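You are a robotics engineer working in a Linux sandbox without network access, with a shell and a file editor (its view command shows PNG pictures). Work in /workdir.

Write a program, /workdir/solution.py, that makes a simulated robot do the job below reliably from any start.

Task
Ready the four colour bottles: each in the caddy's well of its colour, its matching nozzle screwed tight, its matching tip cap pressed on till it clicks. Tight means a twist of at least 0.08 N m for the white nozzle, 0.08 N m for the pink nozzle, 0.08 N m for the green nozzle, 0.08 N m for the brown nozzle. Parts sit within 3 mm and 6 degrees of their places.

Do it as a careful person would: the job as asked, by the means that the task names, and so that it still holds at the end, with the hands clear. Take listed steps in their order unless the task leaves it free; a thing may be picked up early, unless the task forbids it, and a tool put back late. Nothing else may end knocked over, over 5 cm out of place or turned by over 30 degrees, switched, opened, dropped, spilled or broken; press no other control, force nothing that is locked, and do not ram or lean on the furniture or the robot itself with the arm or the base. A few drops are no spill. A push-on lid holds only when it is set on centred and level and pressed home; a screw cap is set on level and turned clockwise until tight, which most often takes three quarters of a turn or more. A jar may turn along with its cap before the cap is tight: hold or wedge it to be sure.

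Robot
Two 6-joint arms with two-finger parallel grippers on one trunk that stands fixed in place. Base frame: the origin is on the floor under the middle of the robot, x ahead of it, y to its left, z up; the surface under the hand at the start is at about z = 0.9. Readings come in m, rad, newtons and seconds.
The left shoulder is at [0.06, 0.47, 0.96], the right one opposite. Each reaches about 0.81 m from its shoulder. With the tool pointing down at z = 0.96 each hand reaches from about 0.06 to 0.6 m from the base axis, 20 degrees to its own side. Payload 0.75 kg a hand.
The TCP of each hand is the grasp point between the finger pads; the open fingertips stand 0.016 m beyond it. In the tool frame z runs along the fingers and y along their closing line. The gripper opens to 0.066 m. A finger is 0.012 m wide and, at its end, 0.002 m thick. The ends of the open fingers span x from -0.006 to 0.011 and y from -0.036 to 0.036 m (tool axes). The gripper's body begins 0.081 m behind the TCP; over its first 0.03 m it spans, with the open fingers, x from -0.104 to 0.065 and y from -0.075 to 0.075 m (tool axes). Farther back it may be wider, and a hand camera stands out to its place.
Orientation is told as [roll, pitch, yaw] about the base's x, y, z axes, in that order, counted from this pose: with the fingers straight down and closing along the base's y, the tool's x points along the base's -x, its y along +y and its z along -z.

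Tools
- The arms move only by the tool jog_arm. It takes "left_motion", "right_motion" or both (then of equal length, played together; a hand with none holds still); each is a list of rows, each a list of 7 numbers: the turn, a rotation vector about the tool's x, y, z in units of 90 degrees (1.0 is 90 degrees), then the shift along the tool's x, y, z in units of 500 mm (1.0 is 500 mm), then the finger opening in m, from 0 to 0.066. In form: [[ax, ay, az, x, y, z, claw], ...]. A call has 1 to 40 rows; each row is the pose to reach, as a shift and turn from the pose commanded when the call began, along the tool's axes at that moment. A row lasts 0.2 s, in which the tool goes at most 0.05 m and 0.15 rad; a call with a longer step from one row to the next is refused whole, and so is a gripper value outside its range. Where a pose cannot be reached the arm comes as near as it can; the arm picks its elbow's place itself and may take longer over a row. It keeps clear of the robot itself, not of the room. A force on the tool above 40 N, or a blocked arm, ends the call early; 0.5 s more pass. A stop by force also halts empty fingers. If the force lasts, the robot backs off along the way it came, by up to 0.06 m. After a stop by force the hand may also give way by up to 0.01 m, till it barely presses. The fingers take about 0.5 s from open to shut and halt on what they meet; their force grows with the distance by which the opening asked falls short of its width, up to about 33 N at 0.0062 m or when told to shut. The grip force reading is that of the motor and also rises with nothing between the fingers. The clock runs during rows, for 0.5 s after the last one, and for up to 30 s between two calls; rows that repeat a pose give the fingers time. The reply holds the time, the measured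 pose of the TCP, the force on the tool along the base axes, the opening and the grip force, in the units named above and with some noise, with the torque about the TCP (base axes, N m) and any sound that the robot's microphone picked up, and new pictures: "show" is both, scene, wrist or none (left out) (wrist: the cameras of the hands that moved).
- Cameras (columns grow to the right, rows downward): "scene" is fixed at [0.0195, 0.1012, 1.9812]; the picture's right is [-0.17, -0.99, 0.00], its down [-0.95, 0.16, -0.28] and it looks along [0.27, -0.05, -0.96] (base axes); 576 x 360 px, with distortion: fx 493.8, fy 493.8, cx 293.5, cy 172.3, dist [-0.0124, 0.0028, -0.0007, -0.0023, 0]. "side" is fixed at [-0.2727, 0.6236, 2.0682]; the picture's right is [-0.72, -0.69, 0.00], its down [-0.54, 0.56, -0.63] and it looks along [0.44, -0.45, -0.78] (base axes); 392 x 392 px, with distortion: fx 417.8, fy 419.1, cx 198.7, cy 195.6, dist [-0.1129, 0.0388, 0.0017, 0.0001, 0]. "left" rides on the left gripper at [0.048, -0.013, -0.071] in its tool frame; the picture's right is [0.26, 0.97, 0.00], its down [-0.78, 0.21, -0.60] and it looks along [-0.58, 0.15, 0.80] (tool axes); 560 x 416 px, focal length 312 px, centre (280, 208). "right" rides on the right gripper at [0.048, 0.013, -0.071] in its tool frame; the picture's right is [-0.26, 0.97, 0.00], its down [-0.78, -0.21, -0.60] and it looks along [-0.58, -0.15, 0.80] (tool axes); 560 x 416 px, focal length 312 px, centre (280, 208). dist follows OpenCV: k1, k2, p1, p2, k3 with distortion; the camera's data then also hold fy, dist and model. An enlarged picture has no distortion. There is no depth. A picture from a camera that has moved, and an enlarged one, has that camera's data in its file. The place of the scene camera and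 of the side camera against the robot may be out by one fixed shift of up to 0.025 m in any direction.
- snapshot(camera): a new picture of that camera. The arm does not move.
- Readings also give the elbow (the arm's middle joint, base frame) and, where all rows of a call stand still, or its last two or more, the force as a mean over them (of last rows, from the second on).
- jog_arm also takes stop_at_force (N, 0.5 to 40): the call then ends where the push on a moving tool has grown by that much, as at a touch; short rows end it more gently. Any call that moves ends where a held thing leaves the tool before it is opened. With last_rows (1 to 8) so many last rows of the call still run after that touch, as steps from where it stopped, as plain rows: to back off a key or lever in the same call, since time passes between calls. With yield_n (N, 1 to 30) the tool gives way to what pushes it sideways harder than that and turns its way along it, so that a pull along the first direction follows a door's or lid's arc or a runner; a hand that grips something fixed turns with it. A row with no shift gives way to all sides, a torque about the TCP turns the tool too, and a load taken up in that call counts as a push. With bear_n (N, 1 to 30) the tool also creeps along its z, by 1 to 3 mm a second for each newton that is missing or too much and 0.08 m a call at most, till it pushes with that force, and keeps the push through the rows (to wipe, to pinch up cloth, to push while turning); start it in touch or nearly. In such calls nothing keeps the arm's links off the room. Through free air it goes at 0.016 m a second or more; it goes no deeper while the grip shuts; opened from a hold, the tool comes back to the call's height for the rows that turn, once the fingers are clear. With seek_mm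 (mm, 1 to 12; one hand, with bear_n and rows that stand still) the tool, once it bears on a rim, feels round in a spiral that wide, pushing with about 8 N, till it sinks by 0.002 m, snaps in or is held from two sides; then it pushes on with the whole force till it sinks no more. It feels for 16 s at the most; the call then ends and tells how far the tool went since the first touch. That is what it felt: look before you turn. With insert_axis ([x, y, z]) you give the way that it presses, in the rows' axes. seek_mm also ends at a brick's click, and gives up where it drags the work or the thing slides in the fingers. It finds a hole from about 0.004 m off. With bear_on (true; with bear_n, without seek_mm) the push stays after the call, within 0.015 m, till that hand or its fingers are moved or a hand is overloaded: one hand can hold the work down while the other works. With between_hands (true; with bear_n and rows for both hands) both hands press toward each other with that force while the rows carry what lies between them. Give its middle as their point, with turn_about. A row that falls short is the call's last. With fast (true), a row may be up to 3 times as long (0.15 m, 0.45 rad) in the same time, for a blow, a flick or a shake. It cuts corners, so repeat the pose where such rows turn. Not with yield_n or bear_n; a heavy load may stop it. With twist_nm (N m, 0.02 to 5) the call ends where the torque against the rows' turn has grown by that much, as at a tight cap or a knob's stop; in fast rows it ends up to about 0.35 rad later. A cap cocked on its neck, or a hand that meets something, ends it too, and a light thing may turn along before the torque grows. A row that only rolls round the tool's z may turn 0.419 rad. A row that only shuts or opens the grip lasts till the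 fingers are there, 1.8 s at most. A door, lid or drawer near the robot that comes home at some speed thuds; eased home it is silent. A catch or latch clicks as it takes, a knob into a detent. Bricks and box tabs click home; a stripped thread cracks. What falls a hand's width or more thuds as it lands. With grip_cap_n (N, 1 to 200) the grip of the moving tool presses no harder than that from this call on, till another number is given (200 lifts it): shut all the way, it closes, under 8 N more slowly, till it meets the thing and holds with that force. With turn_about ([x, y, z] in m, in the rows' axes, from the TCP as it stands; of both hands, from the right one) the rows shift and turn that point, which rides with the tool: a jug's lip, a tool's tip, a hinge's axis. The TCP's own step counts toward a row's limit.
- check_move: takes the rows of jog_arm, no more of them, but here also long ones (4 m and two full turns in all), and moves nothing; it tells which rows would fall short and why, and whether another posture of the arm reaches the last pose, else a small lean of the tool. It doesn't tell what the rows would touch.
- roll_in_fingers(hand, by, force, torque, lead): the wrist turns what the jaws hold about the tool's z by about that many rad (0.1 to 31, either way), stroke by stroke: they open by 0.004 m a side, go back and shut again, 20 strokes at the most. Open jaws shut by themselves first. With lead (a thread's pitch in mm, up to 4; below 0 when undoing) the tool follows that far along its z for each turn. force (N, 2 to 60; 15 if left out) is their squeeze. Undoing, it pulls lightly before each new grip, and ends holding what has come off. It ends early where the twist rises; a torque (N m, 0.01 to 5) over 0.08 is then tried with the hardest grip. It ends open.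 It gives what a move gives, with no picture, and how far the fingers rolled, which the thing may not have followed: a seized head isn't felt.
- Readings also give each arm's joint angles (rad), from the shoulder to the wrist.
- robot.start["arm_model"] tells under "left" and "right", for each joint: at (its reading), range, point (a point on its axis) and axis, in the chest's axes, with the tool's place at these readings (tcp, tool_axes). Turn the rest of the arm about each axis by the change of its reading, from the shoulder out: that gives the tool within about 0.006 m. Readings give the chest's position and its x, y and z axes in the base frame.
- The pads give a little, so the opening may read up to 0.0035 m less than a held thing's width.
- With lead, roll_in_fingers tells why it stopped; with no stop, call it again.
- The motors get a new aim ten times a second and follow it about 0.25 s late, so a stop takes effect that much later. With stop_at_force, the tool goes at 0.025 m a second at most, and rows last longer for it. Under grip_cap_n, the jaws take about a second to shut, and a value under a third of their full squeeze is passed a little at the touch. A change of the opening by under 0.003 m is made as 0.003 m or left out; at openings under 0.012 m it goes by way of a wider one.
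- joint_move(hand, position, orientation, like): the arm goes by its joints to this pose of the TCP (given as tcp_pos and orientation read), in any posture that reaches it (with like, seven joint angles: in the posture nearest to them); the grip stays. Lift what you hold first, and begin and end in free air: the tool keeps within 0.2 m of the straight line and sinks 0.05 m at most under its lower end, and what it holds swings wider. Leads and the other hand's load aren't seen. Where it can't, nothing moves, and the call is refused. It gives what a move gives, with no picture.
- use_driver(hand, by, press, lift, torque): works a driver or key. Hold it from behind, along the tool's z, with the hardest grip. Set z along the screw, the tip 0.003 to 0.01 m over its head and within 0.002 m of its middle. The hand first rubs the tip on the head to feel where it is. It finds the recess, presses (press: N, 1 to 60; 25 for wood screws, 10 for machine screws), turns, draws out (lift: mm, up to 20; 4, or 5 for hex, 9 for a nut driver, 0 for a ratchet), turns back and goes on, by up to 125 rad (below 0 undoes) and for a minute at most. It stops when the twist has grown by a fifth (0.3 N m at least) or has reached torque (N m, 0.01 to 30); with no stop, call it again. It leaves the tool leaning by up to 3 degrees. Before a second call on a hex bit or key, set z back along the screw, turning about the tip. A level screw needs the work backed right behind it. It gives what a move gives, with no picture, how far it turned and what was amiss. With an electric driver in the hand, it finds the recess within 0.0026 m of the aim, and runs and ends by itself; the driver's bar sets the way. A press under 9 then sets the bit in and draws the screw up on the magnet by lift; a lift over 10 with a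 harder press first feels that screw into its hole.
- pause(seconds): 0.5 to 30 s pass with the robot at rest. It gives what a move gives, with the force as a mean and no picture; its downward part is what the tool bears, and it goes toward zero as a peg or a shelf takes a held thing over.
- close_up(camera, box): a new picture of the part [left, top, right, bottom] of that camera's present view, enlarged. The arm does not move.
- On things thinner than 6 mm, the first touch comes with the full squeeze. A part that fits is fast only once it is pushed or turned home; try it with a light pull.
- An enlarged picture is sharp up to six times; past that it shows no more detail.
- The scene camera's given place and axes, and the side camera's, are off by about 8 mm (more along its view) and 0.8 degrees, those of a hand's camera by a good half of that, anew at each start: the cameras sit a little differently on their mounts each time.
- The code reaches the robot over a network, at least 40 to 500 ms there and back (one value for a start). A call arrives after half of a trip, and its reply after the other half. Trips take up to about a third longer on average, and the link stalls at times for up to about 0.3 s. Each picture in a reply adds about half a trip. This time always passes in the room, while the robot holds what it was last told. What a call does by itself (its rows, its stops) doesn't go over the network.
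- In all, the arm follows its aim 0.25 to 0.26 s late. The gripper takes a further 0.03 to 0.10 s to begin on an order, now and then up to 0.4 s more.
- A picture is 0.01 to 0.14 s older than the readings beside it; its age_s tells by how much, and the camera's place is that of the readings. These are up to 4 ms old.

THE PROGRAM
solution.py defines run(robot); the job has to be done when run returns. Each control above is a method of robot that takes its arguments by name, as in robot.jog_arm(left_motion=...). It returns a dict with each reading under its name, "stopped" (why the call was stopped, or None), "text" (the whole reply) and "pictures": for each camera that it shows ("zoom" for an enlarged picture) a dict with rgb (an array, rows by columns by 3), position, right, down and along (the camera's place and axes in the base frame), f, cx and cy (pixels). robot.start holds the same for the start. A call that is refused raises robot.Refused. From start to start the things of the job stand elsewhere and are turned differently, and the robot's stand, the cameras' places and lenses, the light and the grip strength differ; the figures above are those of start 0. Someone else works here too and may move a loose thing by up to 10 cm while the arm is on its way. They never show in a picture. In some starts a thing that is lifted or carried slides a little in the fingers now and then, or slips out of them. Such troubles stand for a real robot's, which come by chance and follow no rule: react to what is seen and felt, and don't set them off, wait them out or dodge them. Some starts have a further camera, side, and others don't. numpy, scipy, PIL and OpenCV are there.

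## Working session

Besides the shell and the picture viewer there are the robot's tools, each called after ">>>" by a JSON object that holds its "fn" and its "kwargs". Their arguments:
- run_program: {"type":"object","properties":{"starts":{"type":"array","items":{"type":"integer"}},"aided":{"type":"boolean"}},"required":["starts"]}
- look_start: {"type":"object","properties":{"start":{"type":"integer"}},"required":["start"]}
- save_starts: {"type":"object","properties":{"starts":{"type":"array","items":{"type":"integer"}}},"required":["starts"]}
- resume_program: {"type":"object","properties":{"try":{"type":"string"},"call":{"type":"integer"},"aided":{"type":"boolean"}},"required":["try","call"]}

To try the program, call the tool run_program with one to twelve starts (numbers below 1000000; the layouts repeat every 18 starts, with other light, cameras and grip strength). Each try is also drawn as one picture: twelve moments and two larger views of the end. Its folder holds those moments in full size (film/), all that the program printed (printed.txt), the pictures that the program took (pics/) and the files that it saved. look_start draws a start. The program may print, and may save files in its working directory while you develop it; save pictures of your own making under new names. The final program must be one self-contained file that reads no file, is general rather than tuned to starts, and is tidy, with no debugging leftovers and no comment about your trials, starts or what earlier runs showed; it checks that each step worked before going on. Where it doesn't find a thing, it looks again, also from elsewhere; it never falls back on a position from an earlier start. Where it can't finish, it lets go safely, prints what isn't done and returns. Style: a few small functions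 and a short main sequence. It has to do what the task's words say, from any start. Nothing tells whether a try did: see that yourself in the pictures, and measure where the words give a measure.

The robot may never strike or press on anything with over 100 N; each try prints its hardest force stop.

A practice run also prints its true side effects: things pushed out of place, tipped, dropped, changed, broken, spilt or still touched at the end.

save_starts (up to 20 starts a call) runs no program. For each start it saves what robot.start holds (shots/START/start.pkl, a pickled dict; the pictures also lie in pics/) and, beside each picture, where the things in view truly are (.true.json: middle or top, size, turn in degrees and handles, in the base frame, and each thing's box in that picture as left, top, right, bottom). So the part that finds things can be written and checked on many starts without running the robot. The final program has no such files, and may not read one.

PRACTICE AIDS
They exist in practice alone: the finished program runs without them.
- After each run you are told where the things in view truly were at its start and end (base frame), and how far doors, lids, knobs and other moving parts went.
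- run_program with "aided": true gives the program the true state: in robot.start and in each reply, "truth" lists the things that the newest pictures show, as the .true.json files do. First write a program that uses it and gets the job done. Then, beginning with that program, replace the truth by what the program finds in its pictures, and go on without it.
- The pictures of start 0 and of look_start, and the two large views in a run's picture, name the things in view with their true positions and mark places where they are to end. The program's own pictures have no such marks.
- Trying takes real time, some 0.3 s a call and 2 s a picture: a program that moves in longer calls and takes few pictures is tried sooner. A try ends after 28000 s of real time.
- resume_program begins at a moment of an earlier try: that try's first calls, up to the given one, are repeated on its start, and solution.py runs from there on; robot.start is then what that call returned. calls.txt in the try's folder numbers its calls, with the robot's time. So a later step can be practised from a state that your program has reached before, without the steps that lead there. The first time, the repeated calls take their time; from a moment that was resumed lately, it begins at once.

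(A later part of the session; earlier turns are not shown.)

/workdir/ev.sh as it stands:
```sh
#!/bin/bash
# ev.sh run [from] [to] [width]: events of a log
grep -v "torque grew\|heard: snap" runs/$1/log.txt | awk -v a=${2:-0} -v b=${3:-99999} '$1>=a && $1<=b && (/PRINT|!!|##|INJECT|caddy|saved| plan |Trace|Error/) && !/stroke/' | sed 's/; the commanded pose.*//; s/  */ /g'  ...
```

>>> {"fn": "run_program", "kwargs": {"starts": [0,4,8,9,13,17,19,20,23,24,25,29], "aided": true}}

```text
start 0: the program ran to its end; ended at 3179 s after 1421 calls; force stops 0; side effects: none; picture: runs/054_start0/film.png
truly, at the start (base frame, m): colour caddy middle [0.389, -0.008, 0.921], turned -96.0 degrees; white squeeze bottle middle [0.4, 0.24, 0.967], turned -100.0 degrees; pink squeeze bottle middle [0.31, 0.24, 0.967], turned -92.0 degrees; green squeeze bottle middle [0.33, 0.321, 0.967], turned -7.0 degrees; brown squeeze bottle middle [0.4, 0.33, 0.967], turned -76.0 degrees; white nozzle middle [0.395, -0.31, 0.93], turned -90.0 degrees; pink nozzle middle [0.247, -0.298, 0.911], turned -168.0 degrees; green nozzle middle [0.324, -0.461, 0.915], turned 114.0 degrees; brown nozzle middle [0.387, -0.26, 0.93], turned -90.0 degrees; white tip cap middle [0.343, -0.282, 0.914], turned -55.0 degrees; pink tip cap middle [0.265, -0.093, 0.906], turned 117.0 degrees; green tip cap middle [0.478, -0.271, 0.906], turned 74.0 degrees; brown tip cap middle [0.315, -0.31, 0.917], turned -90.0 degrees; nozzle board middle [0.355, -0.285, 0.907], turned -90.0 degrees; digital scale tare button middle [0.544, 0.48, 0.919], slid to -0.0 (shut 0.0, open 0.002); bottle board middle [0.355, 0.285, 0.904], turned -90.0 degrees
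truly, at the end (base frame, m): colour caddy middle [0.388, -0.008, 0.921], turned -96.0 degrees; white squeeze bottle middle [0.405, 0.093, 0.971], turned -110.0 degrees; pink squeeze bottle middle [0.399, 0.026, 0.971], turned -108.0 degrees; green squeeze bottle middle [0.392, -0.043, 0.971], turned 7.0 degrees; brown squeeze bottle middle [0.385, -0.111, 0.971], turned 158.0 degrees; white nozzle middle [0.405, 0.093, 1.041], turned -142.0 degrees; pink nozzle middle [0.399, 0.026, 1.041], turned 70.0 degrees; green nozzle middle [0.471, 0.036, 0.915], turned 12.0 degrees; brown nozzle middle [0.385, -0.111, 1.041], turned -107.0 degrees; white tip cap middle [0.405, 0.093, 1.062], turned -178.0 degrees; pink tip cap middle [0.388, -0.01, 0.949], turned 171.0 degrees; green tip cap middle [0.478, -0.271, 0.906], turned 74.0 degrees; brown tip cap middle [0.385, -0.111, 1.062], turned -77.0 degrees; nozzle cap middle [0.554, -0.532, 1.061], turned -70.0 degrees; nozzle board middle [0.354, -0.286, 0.907], turned -90.0 degrees; bottle board middle [0.355, 0.285, 0.904], turned -90.0 degrees
truly, parts that move: digital scale tare button slides from 0 (shut) to 2 (open) mm: -0 at the start, -0 to -0 on the way, -0 at the end
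undone: ['pink tip cap', 'green nozzle', 'green tip cap']

start 4: the program ran to its end; ended at 1805 s after 833 calls; force stops 0; side effects: none; picture: runs/054_start4/film.png
truly, at the start (base frame, m): colour caddy middle [0.37, 0.117, 0.921], turned -100.0 degrees; white squeeze bottle middle [0.4, 0.34, 0.967], turned -100.0 degrees; pink squeeze bottle middle [0.31, 0.34, 0.967], turned -92.0 degrees; green squeeze bottle middle [0.31, 0.43, 0.967], turned -84.0 degrees; brown squeeze bottle middle [0.4, 0.43, 0.967], turned -76.0 degrees; white nozzle middle [0.395, -0.21, 0.93], turned -90.0 degrees; pink nozzle middle [0.244, -0.28, 0.915], turned -175.0 degrees; green nozzle middle [0.42, -0.39, 0.915], turned 99.0 degrees; brown nozzle middle [0.387, -0.16, 0.93], turned -90.0 degrees; white tip cap middle [0.315, -0.16, 0.917], turned -90.0 degrees; pink tip cap middle [0.511, -0.197, 0.906], turned 56.0 degrees; green tip cap middle [0.375, -0.272, 0.914], turned 116.0 degrees; brown tip cap middle [0.311, -0.193, 0.914], turned 12.0 degrees; nozzle board middle [0.355, -0.185, 0.907], turned -90.0 degrees; colour bottle leaflet middle [0.571, 0.072, 1.033], turned -92.0 degrees; bottle board middle [0.355, 0.385, 0.904], turned -90.0 degrees
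truly, at the end (base frame, m): colour caddy middle [0.369, 0.117, 0.921], turned -100.0 degrees; white squeeze bottle middle [0.394, 0.216, 0.971], turned -144.0 degrees; pink squeeze bottle middle [0.382, 0.149, 0.971], turned 26.0 degrees; green squeeze bottle middle [0.37, 0.083, 0.971], turned 59.0 degrees; brown squeeze bottle middle [0.358, 0.016, 0.971], turned -139.0 degrees; white nozzle middle [0.394, 0.216, 1.041], turned 167.0 degrees; pink nozzle middle [0.382, 0.149, 1.041], turned 2.0 degrees; green nozzle middle [0.37, 0.083, 1.041], turned -110.0 degrees; brown nozzle middle [0.358, 0.016, 1.041], turned 165.0 degrees; white tip cap middle [0.394, 0.216, 1.062], turned -45.0 degrees; pink tip cap middle [0.382, 0.149, 1.062], turned 135.0 degrees; green tip cap middle [0.37, 0.083, 1.062], turned -175.0 degrees; brown tip cap middle [0.358, 0.016, 1.062], turned -65.0 degrees; bottle board middle [0.355, 0.385, 0.904], turned -90.0 degrees; nozzle cap middle [0.554, -0.432, 1.061], turned -70.0 degrees; titanium dioxide bottle middle [0.554, -0.432, 0.975], turned -70.0 degrees
truly, parts that move: digital scale tare button slides from 0 (shut) to 2 (open) mm: -0 at the start, -0 to -0 on the way, -0 at the end
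undone: []

start 8: the program ran to its end; ended at 4510 s after 1954 calls; force stops 0; side effects: none; picture: runs/054_start8/film.png
truly, at the start (base frame, m): colour caddy middle [0.434, -0.048, 0.921], turned -101.0 degrees; white squeeze bottle middle [0.448, 0.207, 0.967], turned 46.0 degrees; pink squeeze bottle middle [0.36, 0.19, 0.967], turned -92.0 degrees; green squeeze bottle middle [0.36, 0.28, 0.967], turned -84.0 degrees; brown squeeze bottle middle [0.45, 0.28, 0.967], turned -76.0 degrees; white nozzle middle [0.445, -0.36, 0.93], turned -90.0 degrees; pink nozzle middle [0.292, -0.353, 0.911], turned -180.0 degrees; green nozzle middle [0.509, -0.444, 0.915], turned -114.0 degrees; brown nozzle middle [0.437, -0.31, 0.93], turned -90.0 degrees; white tip cap middle [0.399, -0.368, 0.914], turned -153.0 degrees; pink tip cap middle [0.297, -0.428, 0.906], turned -138.0 degrees; green tip cap middle [0.514, -0.55, 0.906], turned 72.0 degrees; brown tip cap middle [0.359, -0.378, 0.914], turned -136.0 degrees; nozzle board middle [0.405, -0.335, 0.907], turned -90.0 degrees; digital scale tare button middle [0.594, 0.43, 0.919], slid to -0.0 (shut 0.0, open 0.002); bottle board middle [0.405, 0.235, 0.904], turned -90.0 degrees
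truly, at the end (base frame, m): colour caddy middle [0.432, -0.048, 0.921], turned -100.0 degrees; white squeeze bottle middle [0.458, 0.051, 0.971], turned 30.0 degrees; pink squeeze bottle middle [0.445, -0.016, 0.971], turned -121.0 degrees; green squeeze bottle middle [0.433, -0.082, 0.971], turned -33.0 degrees; brown squeeze bottle middle [0.421, -0.15, 0.971], turned -77.0 degrees; white nozzle middle [0.458, 0.051, 1.041], turned 71.0 degrees; pink nozzle middle [0.445, -0.016, 1.041], turned -105.0 degrees; green nozzle middle [0.433, -0.082, 1.041], turned -6.0 degrees; brown nozzle middle [0.421, -0.15, 1.041], turned 121.0 degrees; white tip cap middle [0.508, 0.068, 0.907], turned -12.0 degrees; pink tip cap middle [0.445, -0.016, 1.062], turned -35.0 degrees; green tip cap middle [0.433, -0.082, 1.062], turned -165.0 degrees; brown tip cap middle [0.421, -0.15, 1.062], turned 176.0 degrees; nozzle board middle [0.405, -0.335, 0.907], turned -90.0 degrees; nozzle cap middle [0.604, -0.582, 1.061], turned -70.0 degrees; bottle board middle [0.405, 0.235, 0.904], turned -90.0 degrees
truly, parts that move: digital scale tare button slides from 0 (shut) to 2 (open) mm: -0 at the start, -0 to -0 on the way, -0 at the end
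undone: ['white tip cap']

start 9: the program ran to its end; ended at 2250 s after 891 calls; force stops 0; side effects: none; picture: runs/054_start9/film.png
truly, at the start (base frame, m): colour caddy middle [0.371, -0.077, 0.921], turned -88.0 degrees; white squeeze bottle middle [0.4, 0.14, 0.967], turned -100.0 degrees; pink squeeze bottle middle [0.311, 0.156, 0.967], turned -54.0 degrees; green squeeze bottle middle [0.31, 0.23, 0.967], turned -84.0 degrees; brown squeeze bottle middle [0.4, 0.23, 0.967], turned -76.0 degrees; white nozzle middle [0.386, -0.406, 0.93], turned -92.0 degrees; pink nozzle middle [0.525, -0.375, 0.915], turned 102.0 degrees; green nozzle middle [0.476, -0.266, 0.911], turned 139.0 degrees; brown nozzle middle [0.38, -0.356, 0.93], turned -92.0 degrees; white tip cap middle [0.34, -0.393, 0.914], turned -31.0 degrees; pink tip cap middle [0.505, -0.452, 0.906], turned 140.0 degrees; green tip cap middle [0.454, -0.449, 0.906], turned -35.0 degrees; brown tip cap middle [0.326, -0.361, 0.914], turned 16.0 degrees; nozzle board middle [0.347, -0.379, 0.907], turned -92.0 degrees; digital scale tare button middle [0.544, 0.38, 0.919], slid to -0.0 (shut 0.0, open 0.002); bottle board middle [0.355, 0.185, 0.904], turned -90.0 degrees
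truly, at the end (base frame, m): colour caddy middle [0.371, -0.078, 0.921], turned -88.0 degrees; white squeeze bottle middle [0.373, 0.025, 0.971], turned 58.0 degrees; pink squeeze bottle middle [0.376, -0.043, 0.971], turned -83.0 degrees; green squeeze bottle middle [0.379, -0.112, 0.971], turned -69.0 degrees; brown squeeze bottle middle [0.381, -0.18, 0.971], turned -52.0 degrees; white nozzle middle [0.373, 0.025, 1.041], turned 175.0 degrees; pink nozzle middle [0.376, -0.043, 1.041], turned 19.0 degrees; green nozzle middle [0.379, -0.112, 1.041], turned 80.0 degrees; brown nozzle middle [0.381, -0.18, 1.041], turned 137.0 degrees; white tip cap middle [0.373, 0.025, 1.062], turned -172.0 degrees; pink tip cap middle [0.376, -0.043, 1.062], turned 84.0 degrees; green tip cap middle [0.379, -0.112, 1.062], turned 99.0 degrees; brown tip cap middle [0.381, -0.18, 1.062], turned -71.0 degrees; nozzle board middle [0.346, -0.379, 0.907], turned -92.0 degrees; nozzle cap middle [0.554, -0.632, 1.061], turned -70.0 degrees; digital scale tare button middle [0.544, 0.38, 0.919], slid to -0.0 (shut 0.0, open 0.002)
truly, parts that move: digital scale tare button slides from 0 (shut) to 2 (open) mm: -0 at the start, -0 to -0 on the way, -0 at the end
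undone: []

start 13: the program ran to its end; ended at 2868 s after 1253 calls; force stops 0; side effects: white squeezer on the floor; picture: runs/054_start13/film.png
truly, at the start (base frame, m): colour caddy middle [0.392, 0.061, 0.921], turned -114.0 degrees; white squeeze bottle middle [0.43, 0.286, 0.967], turned -140.0 degrees; pink squeeze bottle middle [0.355, 0.288, 0.967], turned -94.0 degrees; green squeeze bottle middle [0.359, 0.378, 0.967], turned -86.0 degrees; brown squeeze bottle middle [0.449, 0.374, 0.967], turned -78.0 degrees; white nozzle middle [0.411, -0.256, 0.923], turned 180.0 degrees; pink nozzle middle [0.558, -0.39, 0.915], turned 48.0 degrees; green nozzle middle [0.537, -0.263, 0.915], turned 120.0 degrees; brown nozzle middle [0.437, -0.21, 0.93], turned -90.0 degrees; white tip cap middle [0.374, -0.19, 0.914], turned -173.0 degrees; pink tip cap middle [0.479, -0.226, 0.914], turned -37.0 degrees; green tip cap middle [0.333, -0.279, 0.914], turned 5.0 degrees; brown tip cap middle [0.371, -0.239, 0.914], turned -25.0 degrees; nozzle board middle [0.405, -0.235, 0.907], turned -90.0 degrees; bottle board middle [0.402, 0.331, 0.904], turned -92.0 degrees; colour bottle leaflet middle [0.631, 0.029, 1.033], turned -90.0 degrees
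truly, at the end (base frame, m): colour caddy middle [0.392, 0.061, 0.921], turned -114.0 degrees; white squeeze bottle middle [0.212, 0.405, 0.023], turned 52.0 degrees; pink squeeze bottle middle [0.412, 0.089, 0.971], turned -106.0 degrees; green squeeze bottle middle [0.385, 0.027, 0.971], turned -150.0 degrees; brown squeeze bottle middle [0.357, -0.035, 0.971], turned -95.0 degrees; white nozzle middle [0.411, -0.254, 0.923], turned 90.0 degrees; pink nozzle middle [0.412, 0.089, 1.041], turned 34.0 degrees; green nozzle middle [0.385, 0.027, 1.041], turned -13.0 degrees; brown nozzle middle [0.357, -0.035, 1.041], turned -164.0 degrees; white tip cap middle [0.374, -0.189, 0.915], turned 97.0 degrees; pink tip cap middle [0.412, 0.089, 1.062], turned -156.0 degrees; green tip cap middle [0.385, 0.027, 1.062], turned -170.0 degrees; brown tip cap middle [0.357, -0.035, 1.062], turned -72.0 degrees; bottle board middle [0.402, 0.331, 0.904], turned -92.0 degrees; nozzle cap middle [0.604, -0.482, 1.061], turned -70.0 degrees; nozzle board middle [0.405, -0.235, 0.907], turned -90.0 degrees
truly, parts that move: digital scale tare button slides from 0 (shut) to 2 (open) mm: -0 at the start, -0 to -0 on the way, -0 at the end
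undone: ['white bottle', 'white nozzle', 'white tip cap']

start 17: the program ran to its end; ended at 1649 s after 779 calls; force stops 0; side effects: none; picture: runs/054_start17/film.png
truly, at the start (base frame, m): colour caddy middle [0.395, 0.032, 0.921], turned -91.0 degrees; white squeeze bottle middle [0.4, 0.29, 0.967], turned -100.0 degrees; pink squeeze bottle middle [0.31, 0.29, 0.967], turned -92.0 degrees; green squeeze bottle middle [0.31, 0.38, 0.967], turned -84.0 degrees; brown squeeze bottle middle [0.4, 0.38, 0.967], turned -76.0 degrees; white nozzle middle [0.395, -0.26, 0.93], turned -90.0 degrees; pink nozzle middle [0.273, -0.228, 0.923], turned 170.0 degrees; green nozzle middle [0.297, 0.003, 0.915], turned -21.0 degrees; brown nozzle middle [0.387, -0.21, 0.93], turned -90.0 degrees; white tip cap middle [0.35, -0.254, 0.914], turned -25.0 degrees; pink tip cap middle [0.416, -0.385, 0.906], turned 23.0 degrees; green tip cap middle [0.262, -0.049, 0.906], turned -135.0 degrees; brown tip cap middle [0.315, -0.26, 0.917], turned -90.0 degrees; nozzle board middle [0.355, -0.235, 0.907], turned -90.0 degrees; colour bottle leaflet middle [0.573, 0.041, 1.033], turned -87.0 degrees; bottle board middle [0.355, 0.335, 0.904], turned -90.0 degrees
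truly, at the end (base frame, m): colour caddy middle [0.395, 0.031, 0.921], turned -91.0 degrees; white squeeze bottle middle [0.404, 0.134, 0.971], turned -113.0 degrees; pink squeeze bottle middle [0.403, 0.065, 0.971], turned -107.0 degrees; green squeeze bottle middle [0.401, -0.002, 0.971], turned -68.0 degrees; brown squeeze bottle middle [0.4, -0.071, 0.971], turned -112.0 degrees; white nozzle middle [0.404, 0.134, 1.041], turned -64.0 degrees; pink nozzle middle [0.403, 0.065, 1.041], turned -29.0 degrees; green nozzle middle [0.401, -0.002, 1.041], turned -19.0 degrees; brown nozzle middle [0.4, -0.071, 1.041], turned 130.0 degrees; white tip cap middle [0.404, 0.134, 1.062], turned 143.0 degrees; pink tip cap middle [0.403, 0.065, 1.062], turned -164.0 degrees; green tip cap middle [0.401, -0.002, 1.062], turned -180.0 degrees; brown tip cap middle [0.4, -0.071, 1.062], turned -70.0 degrees; nozzle cap middle [0.554, -0.482, 1.061], turned -70.0 degrees; bottle board middle [0.355, 0.335, 0.904], turned -90.0 degrees; titanium dioxide bottle middle [0.554, -0.482, 0.975], turned -70.0 degrees
truly, parts that move: digital scale tare button slides from 0 (shut) to 2 (open) mm: -0 at the start, -0 to -0 on the way, -0 at the end
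undone: []

start 19: the program ran to its end; ended at 1663 s after 703 calls; force stops 0; side effects: none; picture: runs/054_start19/film.png
truly, at the start (base frame, m): colour caddy middle [0.39, 0.0, 0.921], turned -90.0 degrees; white squeeze bottle middle [0.398, 0.238, 0.967], turned -103.0 degrees; pink squeeze bottle middle [0.308, 0.243, 0.967], turned -95.0 degrees; green squeeze bottle middle [0.309, 0.309, 0.967], turned -20.0 degrees; brown squeeze bottle middle [0.389, 0.331, 0.967], turned -71.0 degrees; white nozzle middle [0.398, -0.322, 0.93], turned -82.0 degrees; pink nozzle middle [0.382, -0.192, 0.923], turned -56.0 degrees; green nozzle middle [0.284, 0.09, 0.915], turned 98.0 degrees; brown nozzle middle [0.384, -0.273, 0.93], turned -82.0 degrees; white tip cap middle [0.348, -0.278, 0.914], turned -75.0 degrees; pink tip cap middle [0.316, -0.021, 0.906], turned -9.0 degrees; green tip cap middle [0.293, -0.151, 0.906], turned 123.0 degrees; brown tip cap middle [0.288, -0.322, 0.915], turned 49.0 degrees; nozzle board middle [0.355, -0.302, 0.907], turned -82.0 degrees; digital scale tare button middle [0.544, 0.48, 0.919], slid to -0.0 (shut 0.0, open 0.002); bottle board middle [0.355, 0.286, 0.904], turned -93.0 degrees
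truly, at the end (base frame, m): colour caddy middle [0.39, -0.001, 0.921], turned -90.0 degrees; white squeeze bottle middle [0.397, 0.102, 0.971], turned -113.0 degrees; pink squeeze bottle middle [0.397, 0.033, 0.971], turned 133.0 degrees; green squeeze bottle middle [0.397, -0.034, 0.971], turned 15.0 degrees; brown squeeze bottle middle [0.396, -0.102, 0.971], turned -57.0 degrees; white nozzle middle [0.397, 0.102, 1.041], turned -150.0 degrees; pink nozzle middle [0.397, 0.033, 1.041], turned -87.0 degrees; green nozzle middle [0.397, -0.034, 1.041], turned -27.0 degrees; brown nozzle middle [0.396, -0.102, 1.041], turned 162.0 degrees; white tip cap middle [0.397, 0.102, 1.062], turned -174.0 degrees; pink tip cap middle [0.397, 0.033, 1.062], turned -163.0 degrees; green tip cap middle [0.397, -0.034, 1.062], turned 167.0 degrees; brown tip cap middle [0.396, -0.102, 1.062], turned -116.0 degrees; nozzle cap middle [0.554, -0.532, 1.061], turned -70.0 degrees; nozzle board middle [0.355, -0.302, 0.907], turned -82.0 degrees; bottle board middle [0.355, 0.286, 0.904], turned -93.0 degrees
truly, parts that move: digital scale tare button slides from 0 (shut) to 2 (open) mm: -0 at the start, -0 to -0 on the way, -0 at the end
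undone: []

start 20: the program ran to its end; ended at 1576 s after 684 calls; force stops 0; side effects: none; picture: runs/054_start20/film.png
truly, at the start (base frame, m): colour caddy middle [0.361, 0.068, 0.921], turned 87.0 degrees; white squeeze bottle middle [0.4, 0.29, 0.967], turned -100.0 degrees; pink squeeze bottle middle [0.31, 0.29, 0.967], turned -92.0 degrees; green squeeze bottle middle [0.31, 0.38, 0.967], turned -84.0 degrees; brown squeeze bottle middle [0.4, 0.38, 0.967], turned -76.0 degrees; white nozzle middle [0.395, -0.26, 0.93], turned -90.0 degrees; pink nozzle middle [0.506, -0.206, 0.915], turned 105.0 degrees; green nozzle middle [0.261, 0.009, 0.915], turned -166.0 degrees; brown nozzle middle [0.387, -0.21, 0.93], turned -90.0 degrees; white tip cap middle [0.36, -0.27, 0.914], turned -124.0 degrees; pink tip cap middle [0.257, -0.383, 0.906], turned -121.0 degrees; green tip cap middle [0.471, -0.31, 0.906], turned 132.0 degrees; brown tip cap middle [0.316, -0.242, 0.914], turned -138.0 degrees; nozzle board middle [0.355, -0.235, 0.907], turned -90.0 degrees; bottle board middle [0.355, 0.335, 0.904], turned -90.0 degrees; colour bottle leaflet middle [0.578, 0.054, 1.033], turned -93.0 degrees
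truly, at the end (base frame, m): colour caddy middle [0.361, 0.069, 0.921], turned 87.0 degrees; white squeeze bottle middle [0.348, -0.033, 0.971], turned 77.0 degrees; pink squeeze bottle middle [0.352, 0.036, 0.971], turned -138.0 degrees; green squeeze bottle middle [0.356, 0.104, 0.971], turned 51.0 degrees; brown squeeze bottle middle [0.359, 0.172, 0.971], turned -139.0 degrees; white nozzle middle [0.348, -0.033, 1.041], turned -18.0 degrees; pink nozzle middle [0.352, 0.036, 1.041], turned 21.0 degrees; green nozzle middle [0.356, 0.104, 1.041], turned -33.0 degrees; brown nozzle middle [0.359, 0.172, 1.041], turned 116.0 degrees; white tip cap middle [0.348, -0.033, 1.062], turned -85.0 degrees; pink tip cap middle [0.352, 0.036, 1.062], turned -150.0 degrees; green tip cap middle [0.356, 0.104, 1.062], turned -150.0 degrees; brown tip cap middle [0.359, 0.172, 1.062], turned -165.0 degrees; nozzle cap middle [0.554, -0.482, 1.061], turned -70.0 degrees; bottle board middle [0.355, 0.335, 0.904], turned -90.0 degrees; titanium dioxide bottle middle [0.554, -0.482, 0.975], turned -70.0 degrees
truly, parts that move: digital scale tare button slides from 0 (shut) to 2 (open) mm: -0 at the start, -0 to -0 on the way, -0 at the end
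undone: []

start 23: the program ran to its end; ended at 1775 s after 830 calls; force stops 0; side effects: none; picture: runs/054_start23/film.png
truly, at the start (base frame, m): colour caddy middle [0.433, -0.052, 0.921], turned -82.0 degrees; white squeeze bottle middle [0.43, 0.197, 0.967], turned 90.0 degrees; pink squeeze bottle middle [0.36, 0.19, 0.967], turned -92.0 degrees; green squeeze bottle middle [0.363, 0.261, 0.967], turned 31.0 degrees; brown squeeze bottle middle [0.45, 0.28, 0.967], turned -76.0 degrees; white nozzle middle [0.445, -0.36, 0.93], turned -90.0 degrees; pink nozzle middle [0.548, -0.319, 0.915], turned 167.0 degrees; green nozzle middle [0.543, -0.443, 0.915], turned -61.0 degrees; brown nozzle middle [0.437, -0.31, 0.93], turned -90.0 degrees; white tip cap middle [0.358, -0.351, 0.914], turned -176.0 degrees; pink tip cap middle [0.313, 0.01, 0.906], turned 110.0 degrees; green tip cap middle [0.43, -0.525, 0.906], turned 26.0 degrees; brown tip cap middle [0.395, -0.327, 0.914], turned 18.0 degrees; nozzle board middle [0.405, -0.335, 0.907], turned -90.0 degrees; digital scale tare button middle [0.594, 0.43, 0.919], slid to -0.0 (shut 0.0, open 0.002); bottle board middle [0.405, 0.235, 0.904], turned -90.0 degrees
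truly, at the end (base frame, m): colour caddy middle [0.433, -0.052, 0.921], turned -82.0 degrees; white squeeze bottle middle [0.425, 0.05, 0.971], turned 174.0 degrees; pink squeeze bottle middle [0.435, -0.017, 0.971], turned 179.0 degrees; green squeeze bottle middle [0.444, -0.084, 0.971], turned 91.0 degrees; brown squeeze bottle middle [0.453, -0.152, 0.971], turned -78.0 degrees; white nozzle middle [0.425, 0.05, 1.041], turned -67.0 degrees; pink nozzle middle [0.435, -0.017, 1.041], turned -109.0 degrees; green nozzle middle [0.444, -0.084, 1.041], turned -19.0 degrees; brown nozzle middle [0.453, -0.152, 1.041], turned 178.0 degrees; white tip cap middle [0.425, 0.05, 1.062], turned -160.0 degrees; pink tip cap middle [0.435, -0.017, 1.062], turned -179.0 degrees; green tip cap middle [0.444, -0.084, 1.062], turned 165.0 degrees; brown tip cap middle [0.453, -0.152, 1.062], turned 151.0 degrees; nozzle board middle [0.406, -0.336, 0.907], turned -90.0 degrees; nozzle cap middle [0.604, -0.582, 1.061], turned -70.0 degrees; bottle board middle [0.405, 0.235, 0.904], turned -90.0 degrees
truly, parts that move: digital scale tare button slides from 0 (shut) to 2 (open) mm: -0 at the start, -0 to -0 on the way, -0 at the end
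undone: []

start 24: the program ran to its end; ended at 1734 s after 878 calls; force stops 0; side effects: none; picture: runs/054_start24/film.png
truly, at the start (base frame, m): colour caddy middle [0.47, -0.023, 0.921], turned -92.0 degrees; white squeeze bottle middle [0.5, 0.19, 0.967], turned -100.0 degrees; pink squeeze bottle middle [0.41, 0.19, 0.967], turned -92.0 degrees; green squeeze bottle middle [0.41, 0.28, 0.967], turned -84.0 degrees; brown squeeze bottle middle [0.5, 0.28, 0.967], turned -76.0 degrees; white nozzle middle [0.495, -0.36, 0.93], turned -90.0 degrees; pink nozzle middle [0.388, -0.246, 0.923], turned -17.0 degrees; green nozzle middle [0.53, -0.231, 0.923], turned 56.0 degrees; brown nozzle middle [0.487, -0.31, 0.93], turned -90.0 degrees; white tip cap middle [0.451, -0.327, 0.914], turned 115.0 degrees; pink tip cap middle [0.371, -0.154, 0.906], turned 105.0 degrees; green tip cap middle [0.347, -0.351, 0.906], turned -34.0 degrees; brown tip cap middle [0.429, -0.366, 0.914], turned 102.0 degrees; nozzle board middle [0.455, -0.335, 0.907], turned -90.0 degrees; digital scale tare button middle [0.644, 0.43, 0.919], slid to -0.0 (shut 0.0, open 0.002); bottle board middle [0.455, 0.235, 0.904], turned -90.0 degrees
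truly, at the end (base frame, m): colour caddy middle [0.47, -0.024, 0.921], turned -92.0 degrees; white squeeze bottle middle [0.481, 0.079, 0.971], turned 92.0 degrees; pink squeeze bottle middle [0.478, 0.011, 0.971], turned 112.0 degrees; green squeeze bottle middle [0.475, -0.057, 0.971], turned -98.0 degrees; brown squeeze bottle middle [0.473, -0.125, 0.971], turned -48.0 degrees; white nozzle middle [0.481, 0.079, 1.041], turned -45.0 degrees; pink nozzle middle [0.478, 0.011, 1.041], turned 164.0 degrees; green nozzle middle [0.475, -0.057, 1.041], turned -22.0 degrees; brown nozzle middle [0.473, -0.125, 1.041], turned -119.0 degrees; white tip cap middle [0.481, 0.079, 1.062], turned -177.0 degrees; pink tip cap middle [0.478, 0.011, 1.062], turned -164.0 degrees; green tip cap middle [0.475, -0.057, 1.062], turned 165.0 degrees; brown tip cap middle [0.473, -0.125, 1.062], turned 157.0 degrees; nozzle board middle [0.455, -0.335, 0.907], turned -90.0 degrees; bottle board middle [0.455, 0.235, 0.904], turned -90.0 degrees; nozzle cap middle [0.654, -0.582, 1.061], turned -70.0 degrees
truly, parts that move: digital scale tare button slides from 0 (shut) to 2 (open) mm: -0 at the start, -0 to -0 on the way, -0 at the end
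undone: []

start 25: the program ran to its end; ended at 1853 s after 744 calls; force stops 0; side effects: none; picture: runs/054_start25/film.png
truly, at the start (base frame, m): colour caddy middle [0.343, -0.007, 0.921], turned 63.0 degrees; white squeeze bottle middle [0.4, 0.24, 0.967], turned -100.0 degrees; pink squeeze bottle middle [0.31, 0.24, 0.967], turned -92.0 degrees; green squeeze bottle middle [0.31, 0.33, 0.967], turned -84.0 degrees; brown squeeze bottle middle [0.4, 0.33, 0.967], turned -76.0 degrees; white nozzle middle [0.395, -0.31, 0.93], turned -90.0 degrees; pink nozzle middle [0.297, -0.446, 0.915], turned 92.0 degrees; green nozzle middle [0.395, -0.21, 0.93], turned -90.0 degrees; brown nozzle middle [0.387, -0.26, 0.93], turned -90.0 degrees; white tip cap middle [0.315, -0.26, 0.917], turned -90.0 degrees; pink tip cap middle [0.402, -0.35, 0.914], turned -96.0 degrees; green tip cap middle [0.551, -0.256, 0.906], turned -27.0 degrees; brown tip cap middle [0.346, -0.276, 0.914], turned 59.0 degrees; nozzle board middle [0.355, -0.285, 0.907], turned -90.0 degrees; digital scale tare button middle [0.544, 0.48, 0.919], slid to -0.0 (shut 0.0, open 0.002); bottle board middle [0.355, 0.285, 0.904], turned -90.0 degrees
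truly, at the end (base frame, m): colour caddy middle [0.343, -0.006, 0.921], turned 63.0 degrees; white squeeze bottle middle [0.29, -0.094, 0.971], turned -64.0 degrees; pink squeeze bottle middle [0.321, -0.034, 0.971], turned -111.0 degrees; green squeeze bottle middle [0.352, 0.028, 0.971], turned 110.0 degrees; brown squeeze bottle middle [0.383, 0.088, 0.971], turned -116.0 degrees; white nozzle middle [0.29, -0.094, 1.041], turned -142.0 degrees; pink nozzle middle [0.321, -0.034, 1.041], turned 111.0 degrees; green nozzle middle [0.352, 0.028, 1.041], turned 39.0 degrees; brown nozzle middle [0.383, 0.088, 1.041], turned 138.0 degrees; white tip cap middle [0.29, -0.094, 1.062], turned 65.0 degrees; pink tip cap middle [0.321, -0.034, 1.062], turned 158.0 degrees; green tip cap middle [0.352, 0.028, 1.062], turned -86.0 degrees; brown tip cap middle [0.383, 0.088, 1.062], turned -155.0 degrees; nozzle cap middle [0.554, -0.532, 1.061], turned -70.0 degrees; bottle board middle [0.355, 0.285, 0.904], turned -90.0 degrees; nozzle board middle [0.354, -0.286, 0.907], turned -90.0 degrees
truly, parts that move: digital scale tare button slides from 0 (shut) to 2 (open) mm: -0 at the start, -0 to -0 on the way, -0 at the end
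undone: []

start 29: the program ran to its end; ended at 1528 s after 746 calls; force stops 0; side effects: none; picture: runs/054_start29/film.png
truly, at the start (base frame, m): colour caddy middle [0.396, 0.075, 0.921], turned -88.0 degrees; white squeeze bottle middle [0.4, 0.29, 0.967], turned -100.0 degrees; pink squeeze bottle middle [0.31, 0.29, 0.967], turned -92.0 degrees; green squeeze bottle middle [0.31, 0.38, 0.967], turned -84.0 degrees; brown squeeze bottle middle [0.4, 0.38, 0.967], turned -76.0 degrees; white nozzle middle [0.395, -0.26, 0.93], turned -90.0 degrees; pink nozzle middle [0.509, -0.383, 0.915], turned 179.0 degrees; green nozzle middle [0.513, -0.229, 0.915], turned -82.0 degrees; brown nozzle middle [0.387, -0.21, 0.93], turned -90.0 degrees; white tip cap middle [0.315, -0.21, 0.917], turned -90.0 degrees; pink tip cap middle [0.277, 0.021, 0.906], turned 106.0 degrees; green tip cap middle [0.28, -0.426, 0.906], turned 12.0 degrees; brown tip cap middle [0.315, -0.26, 0.917], turned -90.0 degrees; nozzle board middle [0.355, -0.235, 0.907], turned -90.0 degrees; colour bottle leaflet middle [0.576, 0.053, 1.033], turned -91.0 degrees; bottle board middle [0.355, 0.335, 0.904], turned -90.0 degrees
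truly, at the end (base frame, m): colour caddy middle [0.395, 0.074, 0.921], turned -88.0 degrees; white squeeze bottle middle [0.4, 0.176, 0.971], turned 152.0 degrees; pink squeeze bottle middle [0.401, 0.109, 0.971], turned 41.0 degrees; green squeeze bottle middle [0.403, 0.041, 0.971], turned 152.0 degrees; brown squeeze bottle middle [0.405, -0.027, 0.971], turned -115.0 degrees; white nozzle middle [0.4, 0.176, 1.041], turned -150.0 degrees; pink nozzle middle [0.401, 0.109, 1.041], turned 145.0 degrees; green nozzle middle [0.403, 0.041, 1.041], turned -157.0 degrees; brown nozzle middle [0.405, -0.027, 1.041], turned 178.0 degrees; white tip cap middle [0.4, 0.176, 1.062], turned -36.0 degrees; pink tip cap middle [0.401, 0.109, 1.062], turned -167.0 degrees; green tip cap middle [0.403, 0.041, 1.062], turned -178.0 degrees; brown tip cap middle [0.405, -0.027, 1.062], turned -177.0 degrees; nozzle cap middle [0.554, -0.482, 1.061], turned -70.0 degrees; bottle board middle [0.355, 0.335, 0.904], turned -90.0 degrees; titanium dioxide bottle middle [0.554, -0.482, 0.975], turned -70.0 degrees
truly, parts that move: digital scale tare button slides from 0 (shut) to 2 (open) mm: -0 at the start, -0 to -0 on the way, -0 at the end
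undone: []
```

```bash
cd /workdir; for s in 19 20 23 24 25 29; do echo "== $s"; ./ev.sh 054_start$s | grep "PRINT\|!!\|##" | grep -v "All four"; done; echo; ./ev.sh 054_start13 120 420 | grep -v "caddy ("
```

```text
== 19
 380 927 ## RAISED green bottle [0.396, -0.036, 0.975] tilt 1
 387 941 ## RAISED green bottle [0.397, -0.036, 0.976] tilt 1
== 20
 423 1027 ## RAISED pink bottle [0.353, 0.037, 0.975] tilt 2
 549 1283 PRINT the white nozzle is not tight yet
== 23
 300 689 ## RAISED brown bottle [0.453, -0.155, 0.973] tilt 4
 406 903 PRINT the pink nozzle is no longer where it was
 481 1067 ## RAISED pink bottle [0.435, -0.017, 0.975] tilt 0
 589 1289 ## RAISED white bottle [0.426, 0.049, 0.975] tilt 1
 594 1295 PRINT the white nozzle is not tight yet
 635 1377 PRINT the white nozzle is not tight yet
== 24
 245 552 ## MOVED white nozzle [0.495, -0.36, 0.93] -> [0.488, -0.415, 0.93] tilt 0
 306 668 ## RAISED brown bottle [0.472, -0.128, 0.973] tilt 4
 312 676 ## RAISED brown bottle [0.473, -0.128, 0.973] tilt 4
 313 677 ## RAISED brown bottle [0.474, -0.128, 0.973] tilt 4
 557 1119 PRINT the white nozzle is no longer where it was
 654 1314 ## RAISED white bottle [0.48, 0.076, 0.972] tilt 4
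 655 1316 ## RAISED white bottle [0.48, 0.075, 0.973] tilt 4
 668 1342 ## RAISED white bottle [0.479, 0.076, 0.973] tilt 4
 681 1362 PRINT the white nozzle is not tight yet
== 25
 228 597 !! jog_arm stopped in row 4 (left hand): the held thing left the tool
 228 597 PRINT the left arm was stopped in row 4 (left hand): the held thing left the tool
 406 1029 ## RAISED green bottle [0.354, 0.029, 0.974] tilt 4
 413 1046 ## RAISED green bottle [0.354, 0.028, 0.975] tilt 3
 420 1063 ## RAISED green bottle [0.354, 0.029, 0.976] tilt 3
 641 1580 PRINT the green tip cap is no longer where it was
 652 1627 ## MOVED colour bottle leaflet [0.569, 0.022, 1.033] -> [0.582, 0.031, 1.033] tilt 0
 654 1630 ## MOVED colour bottle leaflet [0.582, 0.031, 1.033] -> [0.588, 0.034, 1.033] tilt 0
 656 1635 ## MOVED colour bottle leaflet [0.589, 0.034, 1.033] -> [0.596, 0.037, 1.033] tilt 0
 659 1641 ## MOVED colour bottle leaflet [0.596, 0.038, 1.033] -> [0.6, 0.043, 1.033] tilt 0
== 29
 290 628 ## RAISED brown bottle [0.406, -0.03, 0.973] tilt 4

 120 277 plan brown bottle left lean 30 roll 0 None
 131 305 INJECT drop brown bottle tilt
 134 310 PRINT the held thing left the tool
 144 326 plan brown bottle left lean 90 roll 1 None
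 147 336 PRINT the brown bottle is no longer where it was
 155 356 plan brown bottle left lean 90 roll 1 None
 179 413 == saved ready_bottle brown bottle True
 181 418 plan green bottle left lean 30 roll 0 None
 203 468 == saved ready_bottle green bottle True
 205 472 plan pink bottle left lean 15 roll 0 None
 226 514 == saved ready_bottle pink bottle True
 228 517 plan white bottle left lean 15 roll 0 None
 237 537 INJECT drop white bottle mid
 240 542 PRINT the held thing left the tool
 250 558 plan white bottle left lean 30 roll 1 None
 258 577 !! jog_arm stopped in row 3 (left hand): the held thing left the tool
 258 577 PRINT the left arm was stopped in row 3 (left hand): the held thing left the tool
 271 601 plan white bottle left lean 30 roll 1 None
 282 628 !! jog_arm stopped in row 14 (left hand): the held thing left the tool
 282 628 PRINT the left arm was stopped in row 14 (left hand): the held thing left the tool
 282 628 == saved ready_bottle white bottle False
 283 628 !! jog_arm None heard: thud
 392 889 PRINT the white bottle was not found
```

```bash
cd /workdir && ./ev.sh 054_start0 | grep "PRINT\|!!\|##\|INJECT" | head -40; echo; ./ev.sh 054_start8 | grep "PRINT\|!!\|##\|INJECT" | head -30; for s in 4 9 17; do echo "== $s"; ./ev.sh 054_start$s | grep "PRINT\|##\|INJECT" | grep -v "All four\|left the tool"; done
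```

```text
 136 324 !! jog_arm stopped in row 14 (left hand): the held thing left the tool
 136 324 PRINT the left arm was stopped in row 14 (left hand): the held thing left the tool
 334 786 INJECT drop green nozzle hover
 337 790 PRINT the held thing left the tool
 347 813 PRINT the green nozzle does not sit in its place
 360 844 PRINT there is no way to move the green nozzle
 400 944 ## RAISED pink bottle [0.398, 0.026, 0.977] tilt 0
 400 944 ## MOVED pink bottle [0.398, 0.025, 0.971] -> [0.398, 0.026, 0.977] tilt 0
 401 946 ## MOVED pink bottle [0.398, 0.026, 0.977] -> [0.399, 0.026, 0.971] tilt 0
 522 1209 PRINT there is no way to move the green nozzle
 522 1209 PRINT there is no way to move the green nozzle
 522 1209 PRINT there is no way to move the green nozzle
 522 1209 PRINT there is no way to move the green nozzle
 522 1209 PRINT there is no way to move the green nozzle
 522 1209 PRINT there is no way to move the green nozzle
 564 1304 INJECT drop pink tip cap hover
 567 1310 PRINT the held thing left the tool
 580 1345 PRINT the pink tip cap does not sit in its place
 695 1596 PRINT the pink tip cap was not found
 839 1906 PRINT the pink tip cap was not found
 954 2158 PRINT the pink tip cap was not found
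1068 2409 PRINT the pink tip cap was not found
1185 2664 PRINT the pink tip cap was not found
1302 2918 PRINT the pink tip cap was not found
1418 3171 PRINT the pink tip cap was not found
1421 3179 PRINT Not done: pink tip cap, green nozzle, green tip cap

 165 392 INJECT drop green bottle tilt
 166 394 !! jog_arm None heard: thud
 168 397 PRINT the held thing left the tool
 233 557 INJECT drop pink bottle hover
 236 562 PRINT the held thing left the tool
 284 659 INJECT drop brown nozzle mid
 285 660 !! jog_arm None heard: thud
 287 664 PRINT the held thing left the tool
 567 1229 PRINT the pink nozzle is not tight yet
 797 1733 INJECT drop white tip cap hover
 798 1735 !! jog_arm None heard: thud
 800 1738 PRINT the held thing left the tool
 813 1774 PRINT the white tip cap does not sit in its place
 975 2162 PRINT the white tip cap was not found
1139 2564 PRINT the white tip cap was not found
1297 2945 PRINT the white tip cap was not found
1466 3379 PRINT the white tip cap was not found
1628 3759 PRINT the white tip cap was not found
1792 4138 PRINT the white tip cap was not found
1951 4502 PRINT the white tip cap was not found
1954 4510 PRINT Not done: white tip cap
== 4
 159 369 INJECT caddy belief
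 210 452 PRINT the green bottle does not go into its place
 259 556 INJECT drop pink bottle mid
 330 707 INJECT drop brown nozzle hover
 454 987 ## RAISED green bottle [0.37, 0.083, 0.975] tilt 0
 699 1513 INJECT drop green tip cap mid
== 9
 126 330 INJECT caddy belief
 201 492 PRINT the brown bottle does not go into its place
 485 1221 ## RAISED green bottle [0.378, -0.113, 0.975] tilt 2
 543 1382 ## RAISED pink bottle [0.377, -0.044, 0.975] tilt 0
 564 1433 ## RAISED pink bottle [0.376, -0.045, 0.979] tilt 1
 564 1433 ## MOVED pink bottle [0.377, -0.045, 0.972] -> [0.376, -0.045, 0.979] tilt 1
 565 1434 ## MOVED pink bottle [0.376, -0.045, 0.979] -> [0.377, -0.043, 0.971] tilt 0
 606 1531 INJECT drop white nozzle hover
 675 1702 ## RAISED white bottle [0.374, 0.024, 0.975] tilt 1
 688 1729 PRINT the white nozzle is not tight yet
 757 1890 INJECT drop green tip cap strip
 825 2080 PRINT the pink tip cap is no longer where it was
== 17
 215 493 INJECT drop white bottle tilt
 237 534 PRINT the fingers missed the white bottle
 312 695 ## RAISED brown bottle [0.399, -0.072, 0.975] tilt 1
 382 833 ## RAISED green bottle [0.401, -0.003, 0.975] tilt 1
 445 970 INJECT drop pink nozzle strip
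 634 1356 INJECT drop brown tip cap strip
 738 1572 INJECT drop white tip cap strip
```

```bash
cd /workdir && awk '$1>=237 && $1<=290' runs/054_start13/log.txt | sed 's/; the commanded pose.*//; s/  */ /g' | cut -c1-150; echo; awk '$1>=125 && $1<=150' runs/054_start0/log.txt | sed 's/; the commanded pose.*//; s/  */ /g' | cut -c1-150; echo;  awk '$1>=218 && $1<=240' runs/054_start25/log.txt | sed 's/; the commanded pose.*//; s/  */ /g' | cut -c1-150
```

```text
 237 537 INJECT drop white bottle mid
 240 542 PRINT the held thing left the tool
 243 546 let go at 46
 245 549 caddy (181, 186, array([ 0.5, -0.3, -0.1])) 
 247 556 inspect bottle white share 0.45 moved [-18.1 28.3 -36.1] 90.1deg 
 250 558 inspect bottle white share 0.94 moved [-21.6 32.3 -36.3] 89.8deg est-truth [-3.5 6.3 -0.3] z0.9310 tilt 90/90
 250 558 plan white bottle left lean 30 roll 1 None
 253 569 observe white bottle share 0.95 moved [ 0.6 0.4 -0.6] 0.4deg est-truth [-2.9 6.8 -0.9] z0.9310 tilt 90/90
 256 574 closed in [ 0.1 -0.1 0.1] left p [351.9 424.7 937.2] F [0.5 0.2 0.8] M [-0.02 0.06 -0.03] w 34.1
 258 577 !! jog_arm stopped in row 3 (left hand): the held thing left the tool
 258 577 PRINT the left arm was stopped in row 3 (left hand): the held thing left the tool
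 261 581 let go at 46
 264 590 caddy (151, 167, array([0.9, 0.2, 0.1])) 
 266 595 inspect bottle white share 0.12 moved [-30.2 -15.3 -36.3] 90.0deg 
 271 601 inspect bottle white share 0.89 moved [-10.3 19.4 -36.1] 89.9deg est-truth [-2.6 5.2 -0.4] z0.9310 tilt 90/90
 271 601 plan white bottle left lean 30 roll 1 None
 275 615 observe white bottle share 0.93 moved [-0.1 1.2 -0.8] 0.2deg est-truth [-2.7 6.4 -1.2] z0.9310 tilt 90/90
 278 620 closed in [-0.3 0.7 -0.7] left p [308.1 406.9 936.3] F [0.3 0.9 1.4] M [-0.03 0.04 -0.03] w 33.5
 281 623 hold white bottle share 0.95 moved [ 0.5 -1.1 0.6] 1.9deg est-truth [-1.7 5.6 -1. ] z0.9580 tilt 90/88
 282 628 !! jog_arm stopped in row 14 (left hand): the held thing left the tool
 282 628 PRINT the left arm was stopped in row 14 (left hand): the held thing left the tool
 282 628 == saved ready_bottle white bottle False
 283 628 !! jog_arm None heard: thud
 285 631 let go at 46
 288 641 caddy (156, 165, array([ 0.4, 0.1, -0.2])) 
 290 647 inspect bottle None share 0.18 moved [ 0.5 24.9 -37.4] 90.1deg 

 128 306 observe brown bottle share 0.84 moved [-0.4 -0.4 -0.4] 0.0deg est-truth [ 6.7 -2.7 0.3] z0.9670 tilt 0/0
 131 312 closed in [ 0.1 -0.1 0.3] left p [ 406.4 332. 1030. ] F [0.2 0.9 0.3] M [ 0.06 0.04 -0.04] w 34.0
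 134 314 hold brown bottle share 0.89 moved [-0.2 0.4 -1.4] 0.2deg est-truth [ 7.1 -3.3 -0.7] z0.9940 tilt 1/0
 136 324 !! jog_arm stopped in row 14 (left hand): the held thing left the tool
 136 324 PRINT the left arm was stopped in row 14 (left hand): the held thing left the tool
 139 328 let go at 46
 144 340 caddy (282, 292, array([-1. , -0. , -0.1])) 
 148 352 inspect bottle brown share 0.87 moved [1.3 0.7 0.7] 0.4deg est-truth [ 8. -2.2 0.6] z0.9590 tilt 0/0
 148 352 plan brown bottle left lean 45 roll 0 None

 219 570 caddy (208, 219, array([-2.5, -0.3, 0.4])) 
 219 570 plan white bottle left lean 45 roll 1 None
 223 587 observe white bottle share 0.97 moved [-0.3 0.2 0.9] 0.4deg est-truth [-0.3 4.8 1.4] z0.9670 tilt 0/0
 226 594 closed in [ 0.3 -0.3 -0.3] left p [ 399.4 253.5 1026.5] F [ 1. -1.1 1.9] M [ 0.05 0.06 -0.01] w 33.8
 228 597 !! jog_arm stopped in row 4 (left hand): the held thing left the tool
 228 597 PRINT the left arm was stopped in row 4 (left hand): the held thing left the tool
 231 602 let go at 46
 235 614 caddy (210, 223, array([-2.6, 0. , 0.8])) 
 239 628 inspect bottle white share 0.97 moved [-5.6 2.8 1.4] 0.0deg est-truth [-0.5 5.1 0.5] z0.9670 tilt 0/0
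 239 628 plan white bottle left lean 45 roll 1 None
```

```bash
cd /workdir && awk '$1>=636 && $1<=690' runs/054_start25/log.txt | sed 's/; the commanded pose.*//; s/  */ /g' | cut -c1-150
```

```text
 637 1552 let go at 22
 637 1552 == saved ready_cap brown tip cap True
 637 1552 plan green tip cap right lean 90 roll 0 None
 641 1580 observe green tip cap share 0.06 moved [-0.2 0.3 0. ] 2.0deg est-truth [-58.6 -56.8 -0.5] z0.9070 tilt 90/90
 641 1580 PRINT the green tip cap is no longer where it was
 643 1586 inspect tip cap white share 0.06 moved [-14.8 9.6 -0. ] 0.0deg est-truth [5.1 2.8 0.5] z0.9170 tilt 0/0
 649 1601 inspect tip cap green share 0.81 moved [ 0.3 -0.3 -7.3] 90.0deg est-truth [ 4.4 6.6 -0.5] z0.9070 tilt 90/90
 649 1601 plan green tip cap right lean 75 roll 0 None
 652 1627 ## MOVED colour bottle leaflet [0.569, 0.022, 1.033] -> [0.582, 0.031, 1.033] tilt 0
 653 1627 observe green tip cap share 0.95 moved [-0.1 0.6 -1.5] 0.1deg est-truth [ 4.3 7.2 -2. ] z0.9070 tilt 90/90
 654 1630 ## MOVED colour bottle leaflet [0.582, 0.031, 1.033] -> [0.588, 0.034, 1.033] tilt 0
 656 1635 ## MOVED colour bottle leaflet [0.589, 0.034, 1.033] -> [0.596, 0.037, 1.033] tilt 0
 659 1641 ## MOVED colour bottle leaflet [0.596, 0.038, 1.033] -> [0.6, 0.043, 1.033] tilt 0
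 659 1641 closed in [ 0.1 -0.1 2.5] right p [ 612.5 -189.7 919.2] F [-5. -2.8 0.5] M [0.03 0.02 0.06] w 17.7
 662 1644 hold green tip cap share 1.01 moved [-0.7 0.4 -1.4] 2.7deg est-truth [ 4.2 6.3 -1.8] z0.9260 tilt 90/87
 669 1675 hold green tip cap share 1.00 moved [ 0.2 0.2 -0.7] 0.5deg est-truth [ 1.9 3.4 -0.2] z1.0890 tilt 2/0
 671 1678 observe green nozzle share 0.99 moved [0. 0.3 0.9] 0.0deg est-truth [1.7 3.5 0.5] z1.0410 tilt 0/0
 676 1690 lowered 0.9 off [ 0.7 -1.1 0.2] right p [ 341.3 26.8 1071.7] F [0.4 1.1 1.6] M [-0.01 0.01 -0.03] w 12.0
 677 1691 push [-0. -0. -9.] off [-0. 0.7 -1.9] [ 0. -0.1 0.4] right p [ 341.3 27.6 1069.8] F [ 0.5 2.9 12.8] M [ 0.01 -0.11 -0.05] w 12.0
 678 1693 !! jog_arm None heard: snap
 678 1693 push [ -0. -0. -14.] off [ 0.1 0.8 -2.4] [ 0. -0.1 0.5] right p [ 341.5 27.6 1069.3] F [ 0.8 2.5 16. ] M [ 0.04 -0.24 -0.07] w 12.0
 679 1694 pressed True right p [ 341.8 28. 1069.2] F [-0.5 2.2 4.9] M [-0.07 -0.03 -0.04] w 12.0
 682 1699 let go at 30
 682 1699 == saved ready_cap green tip cap True
 682 1699 plan pink tip cap right lean 90 roll 1 None
 685 1711 observe pink tip cap share 1.00 moved [-0.8 0.4 -0.1] 0.0deg est-truth [ 6.6 4.3 -0.6] z0.9150 tilt 90/90
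 689 1720 closed in [-0.9 -0.1 -0.4] right p [ 406.4 -348.7 925.8] F [ 0.2 -0.3 1.5] M [-0.03 0.06 -0.02] w 22.1
```

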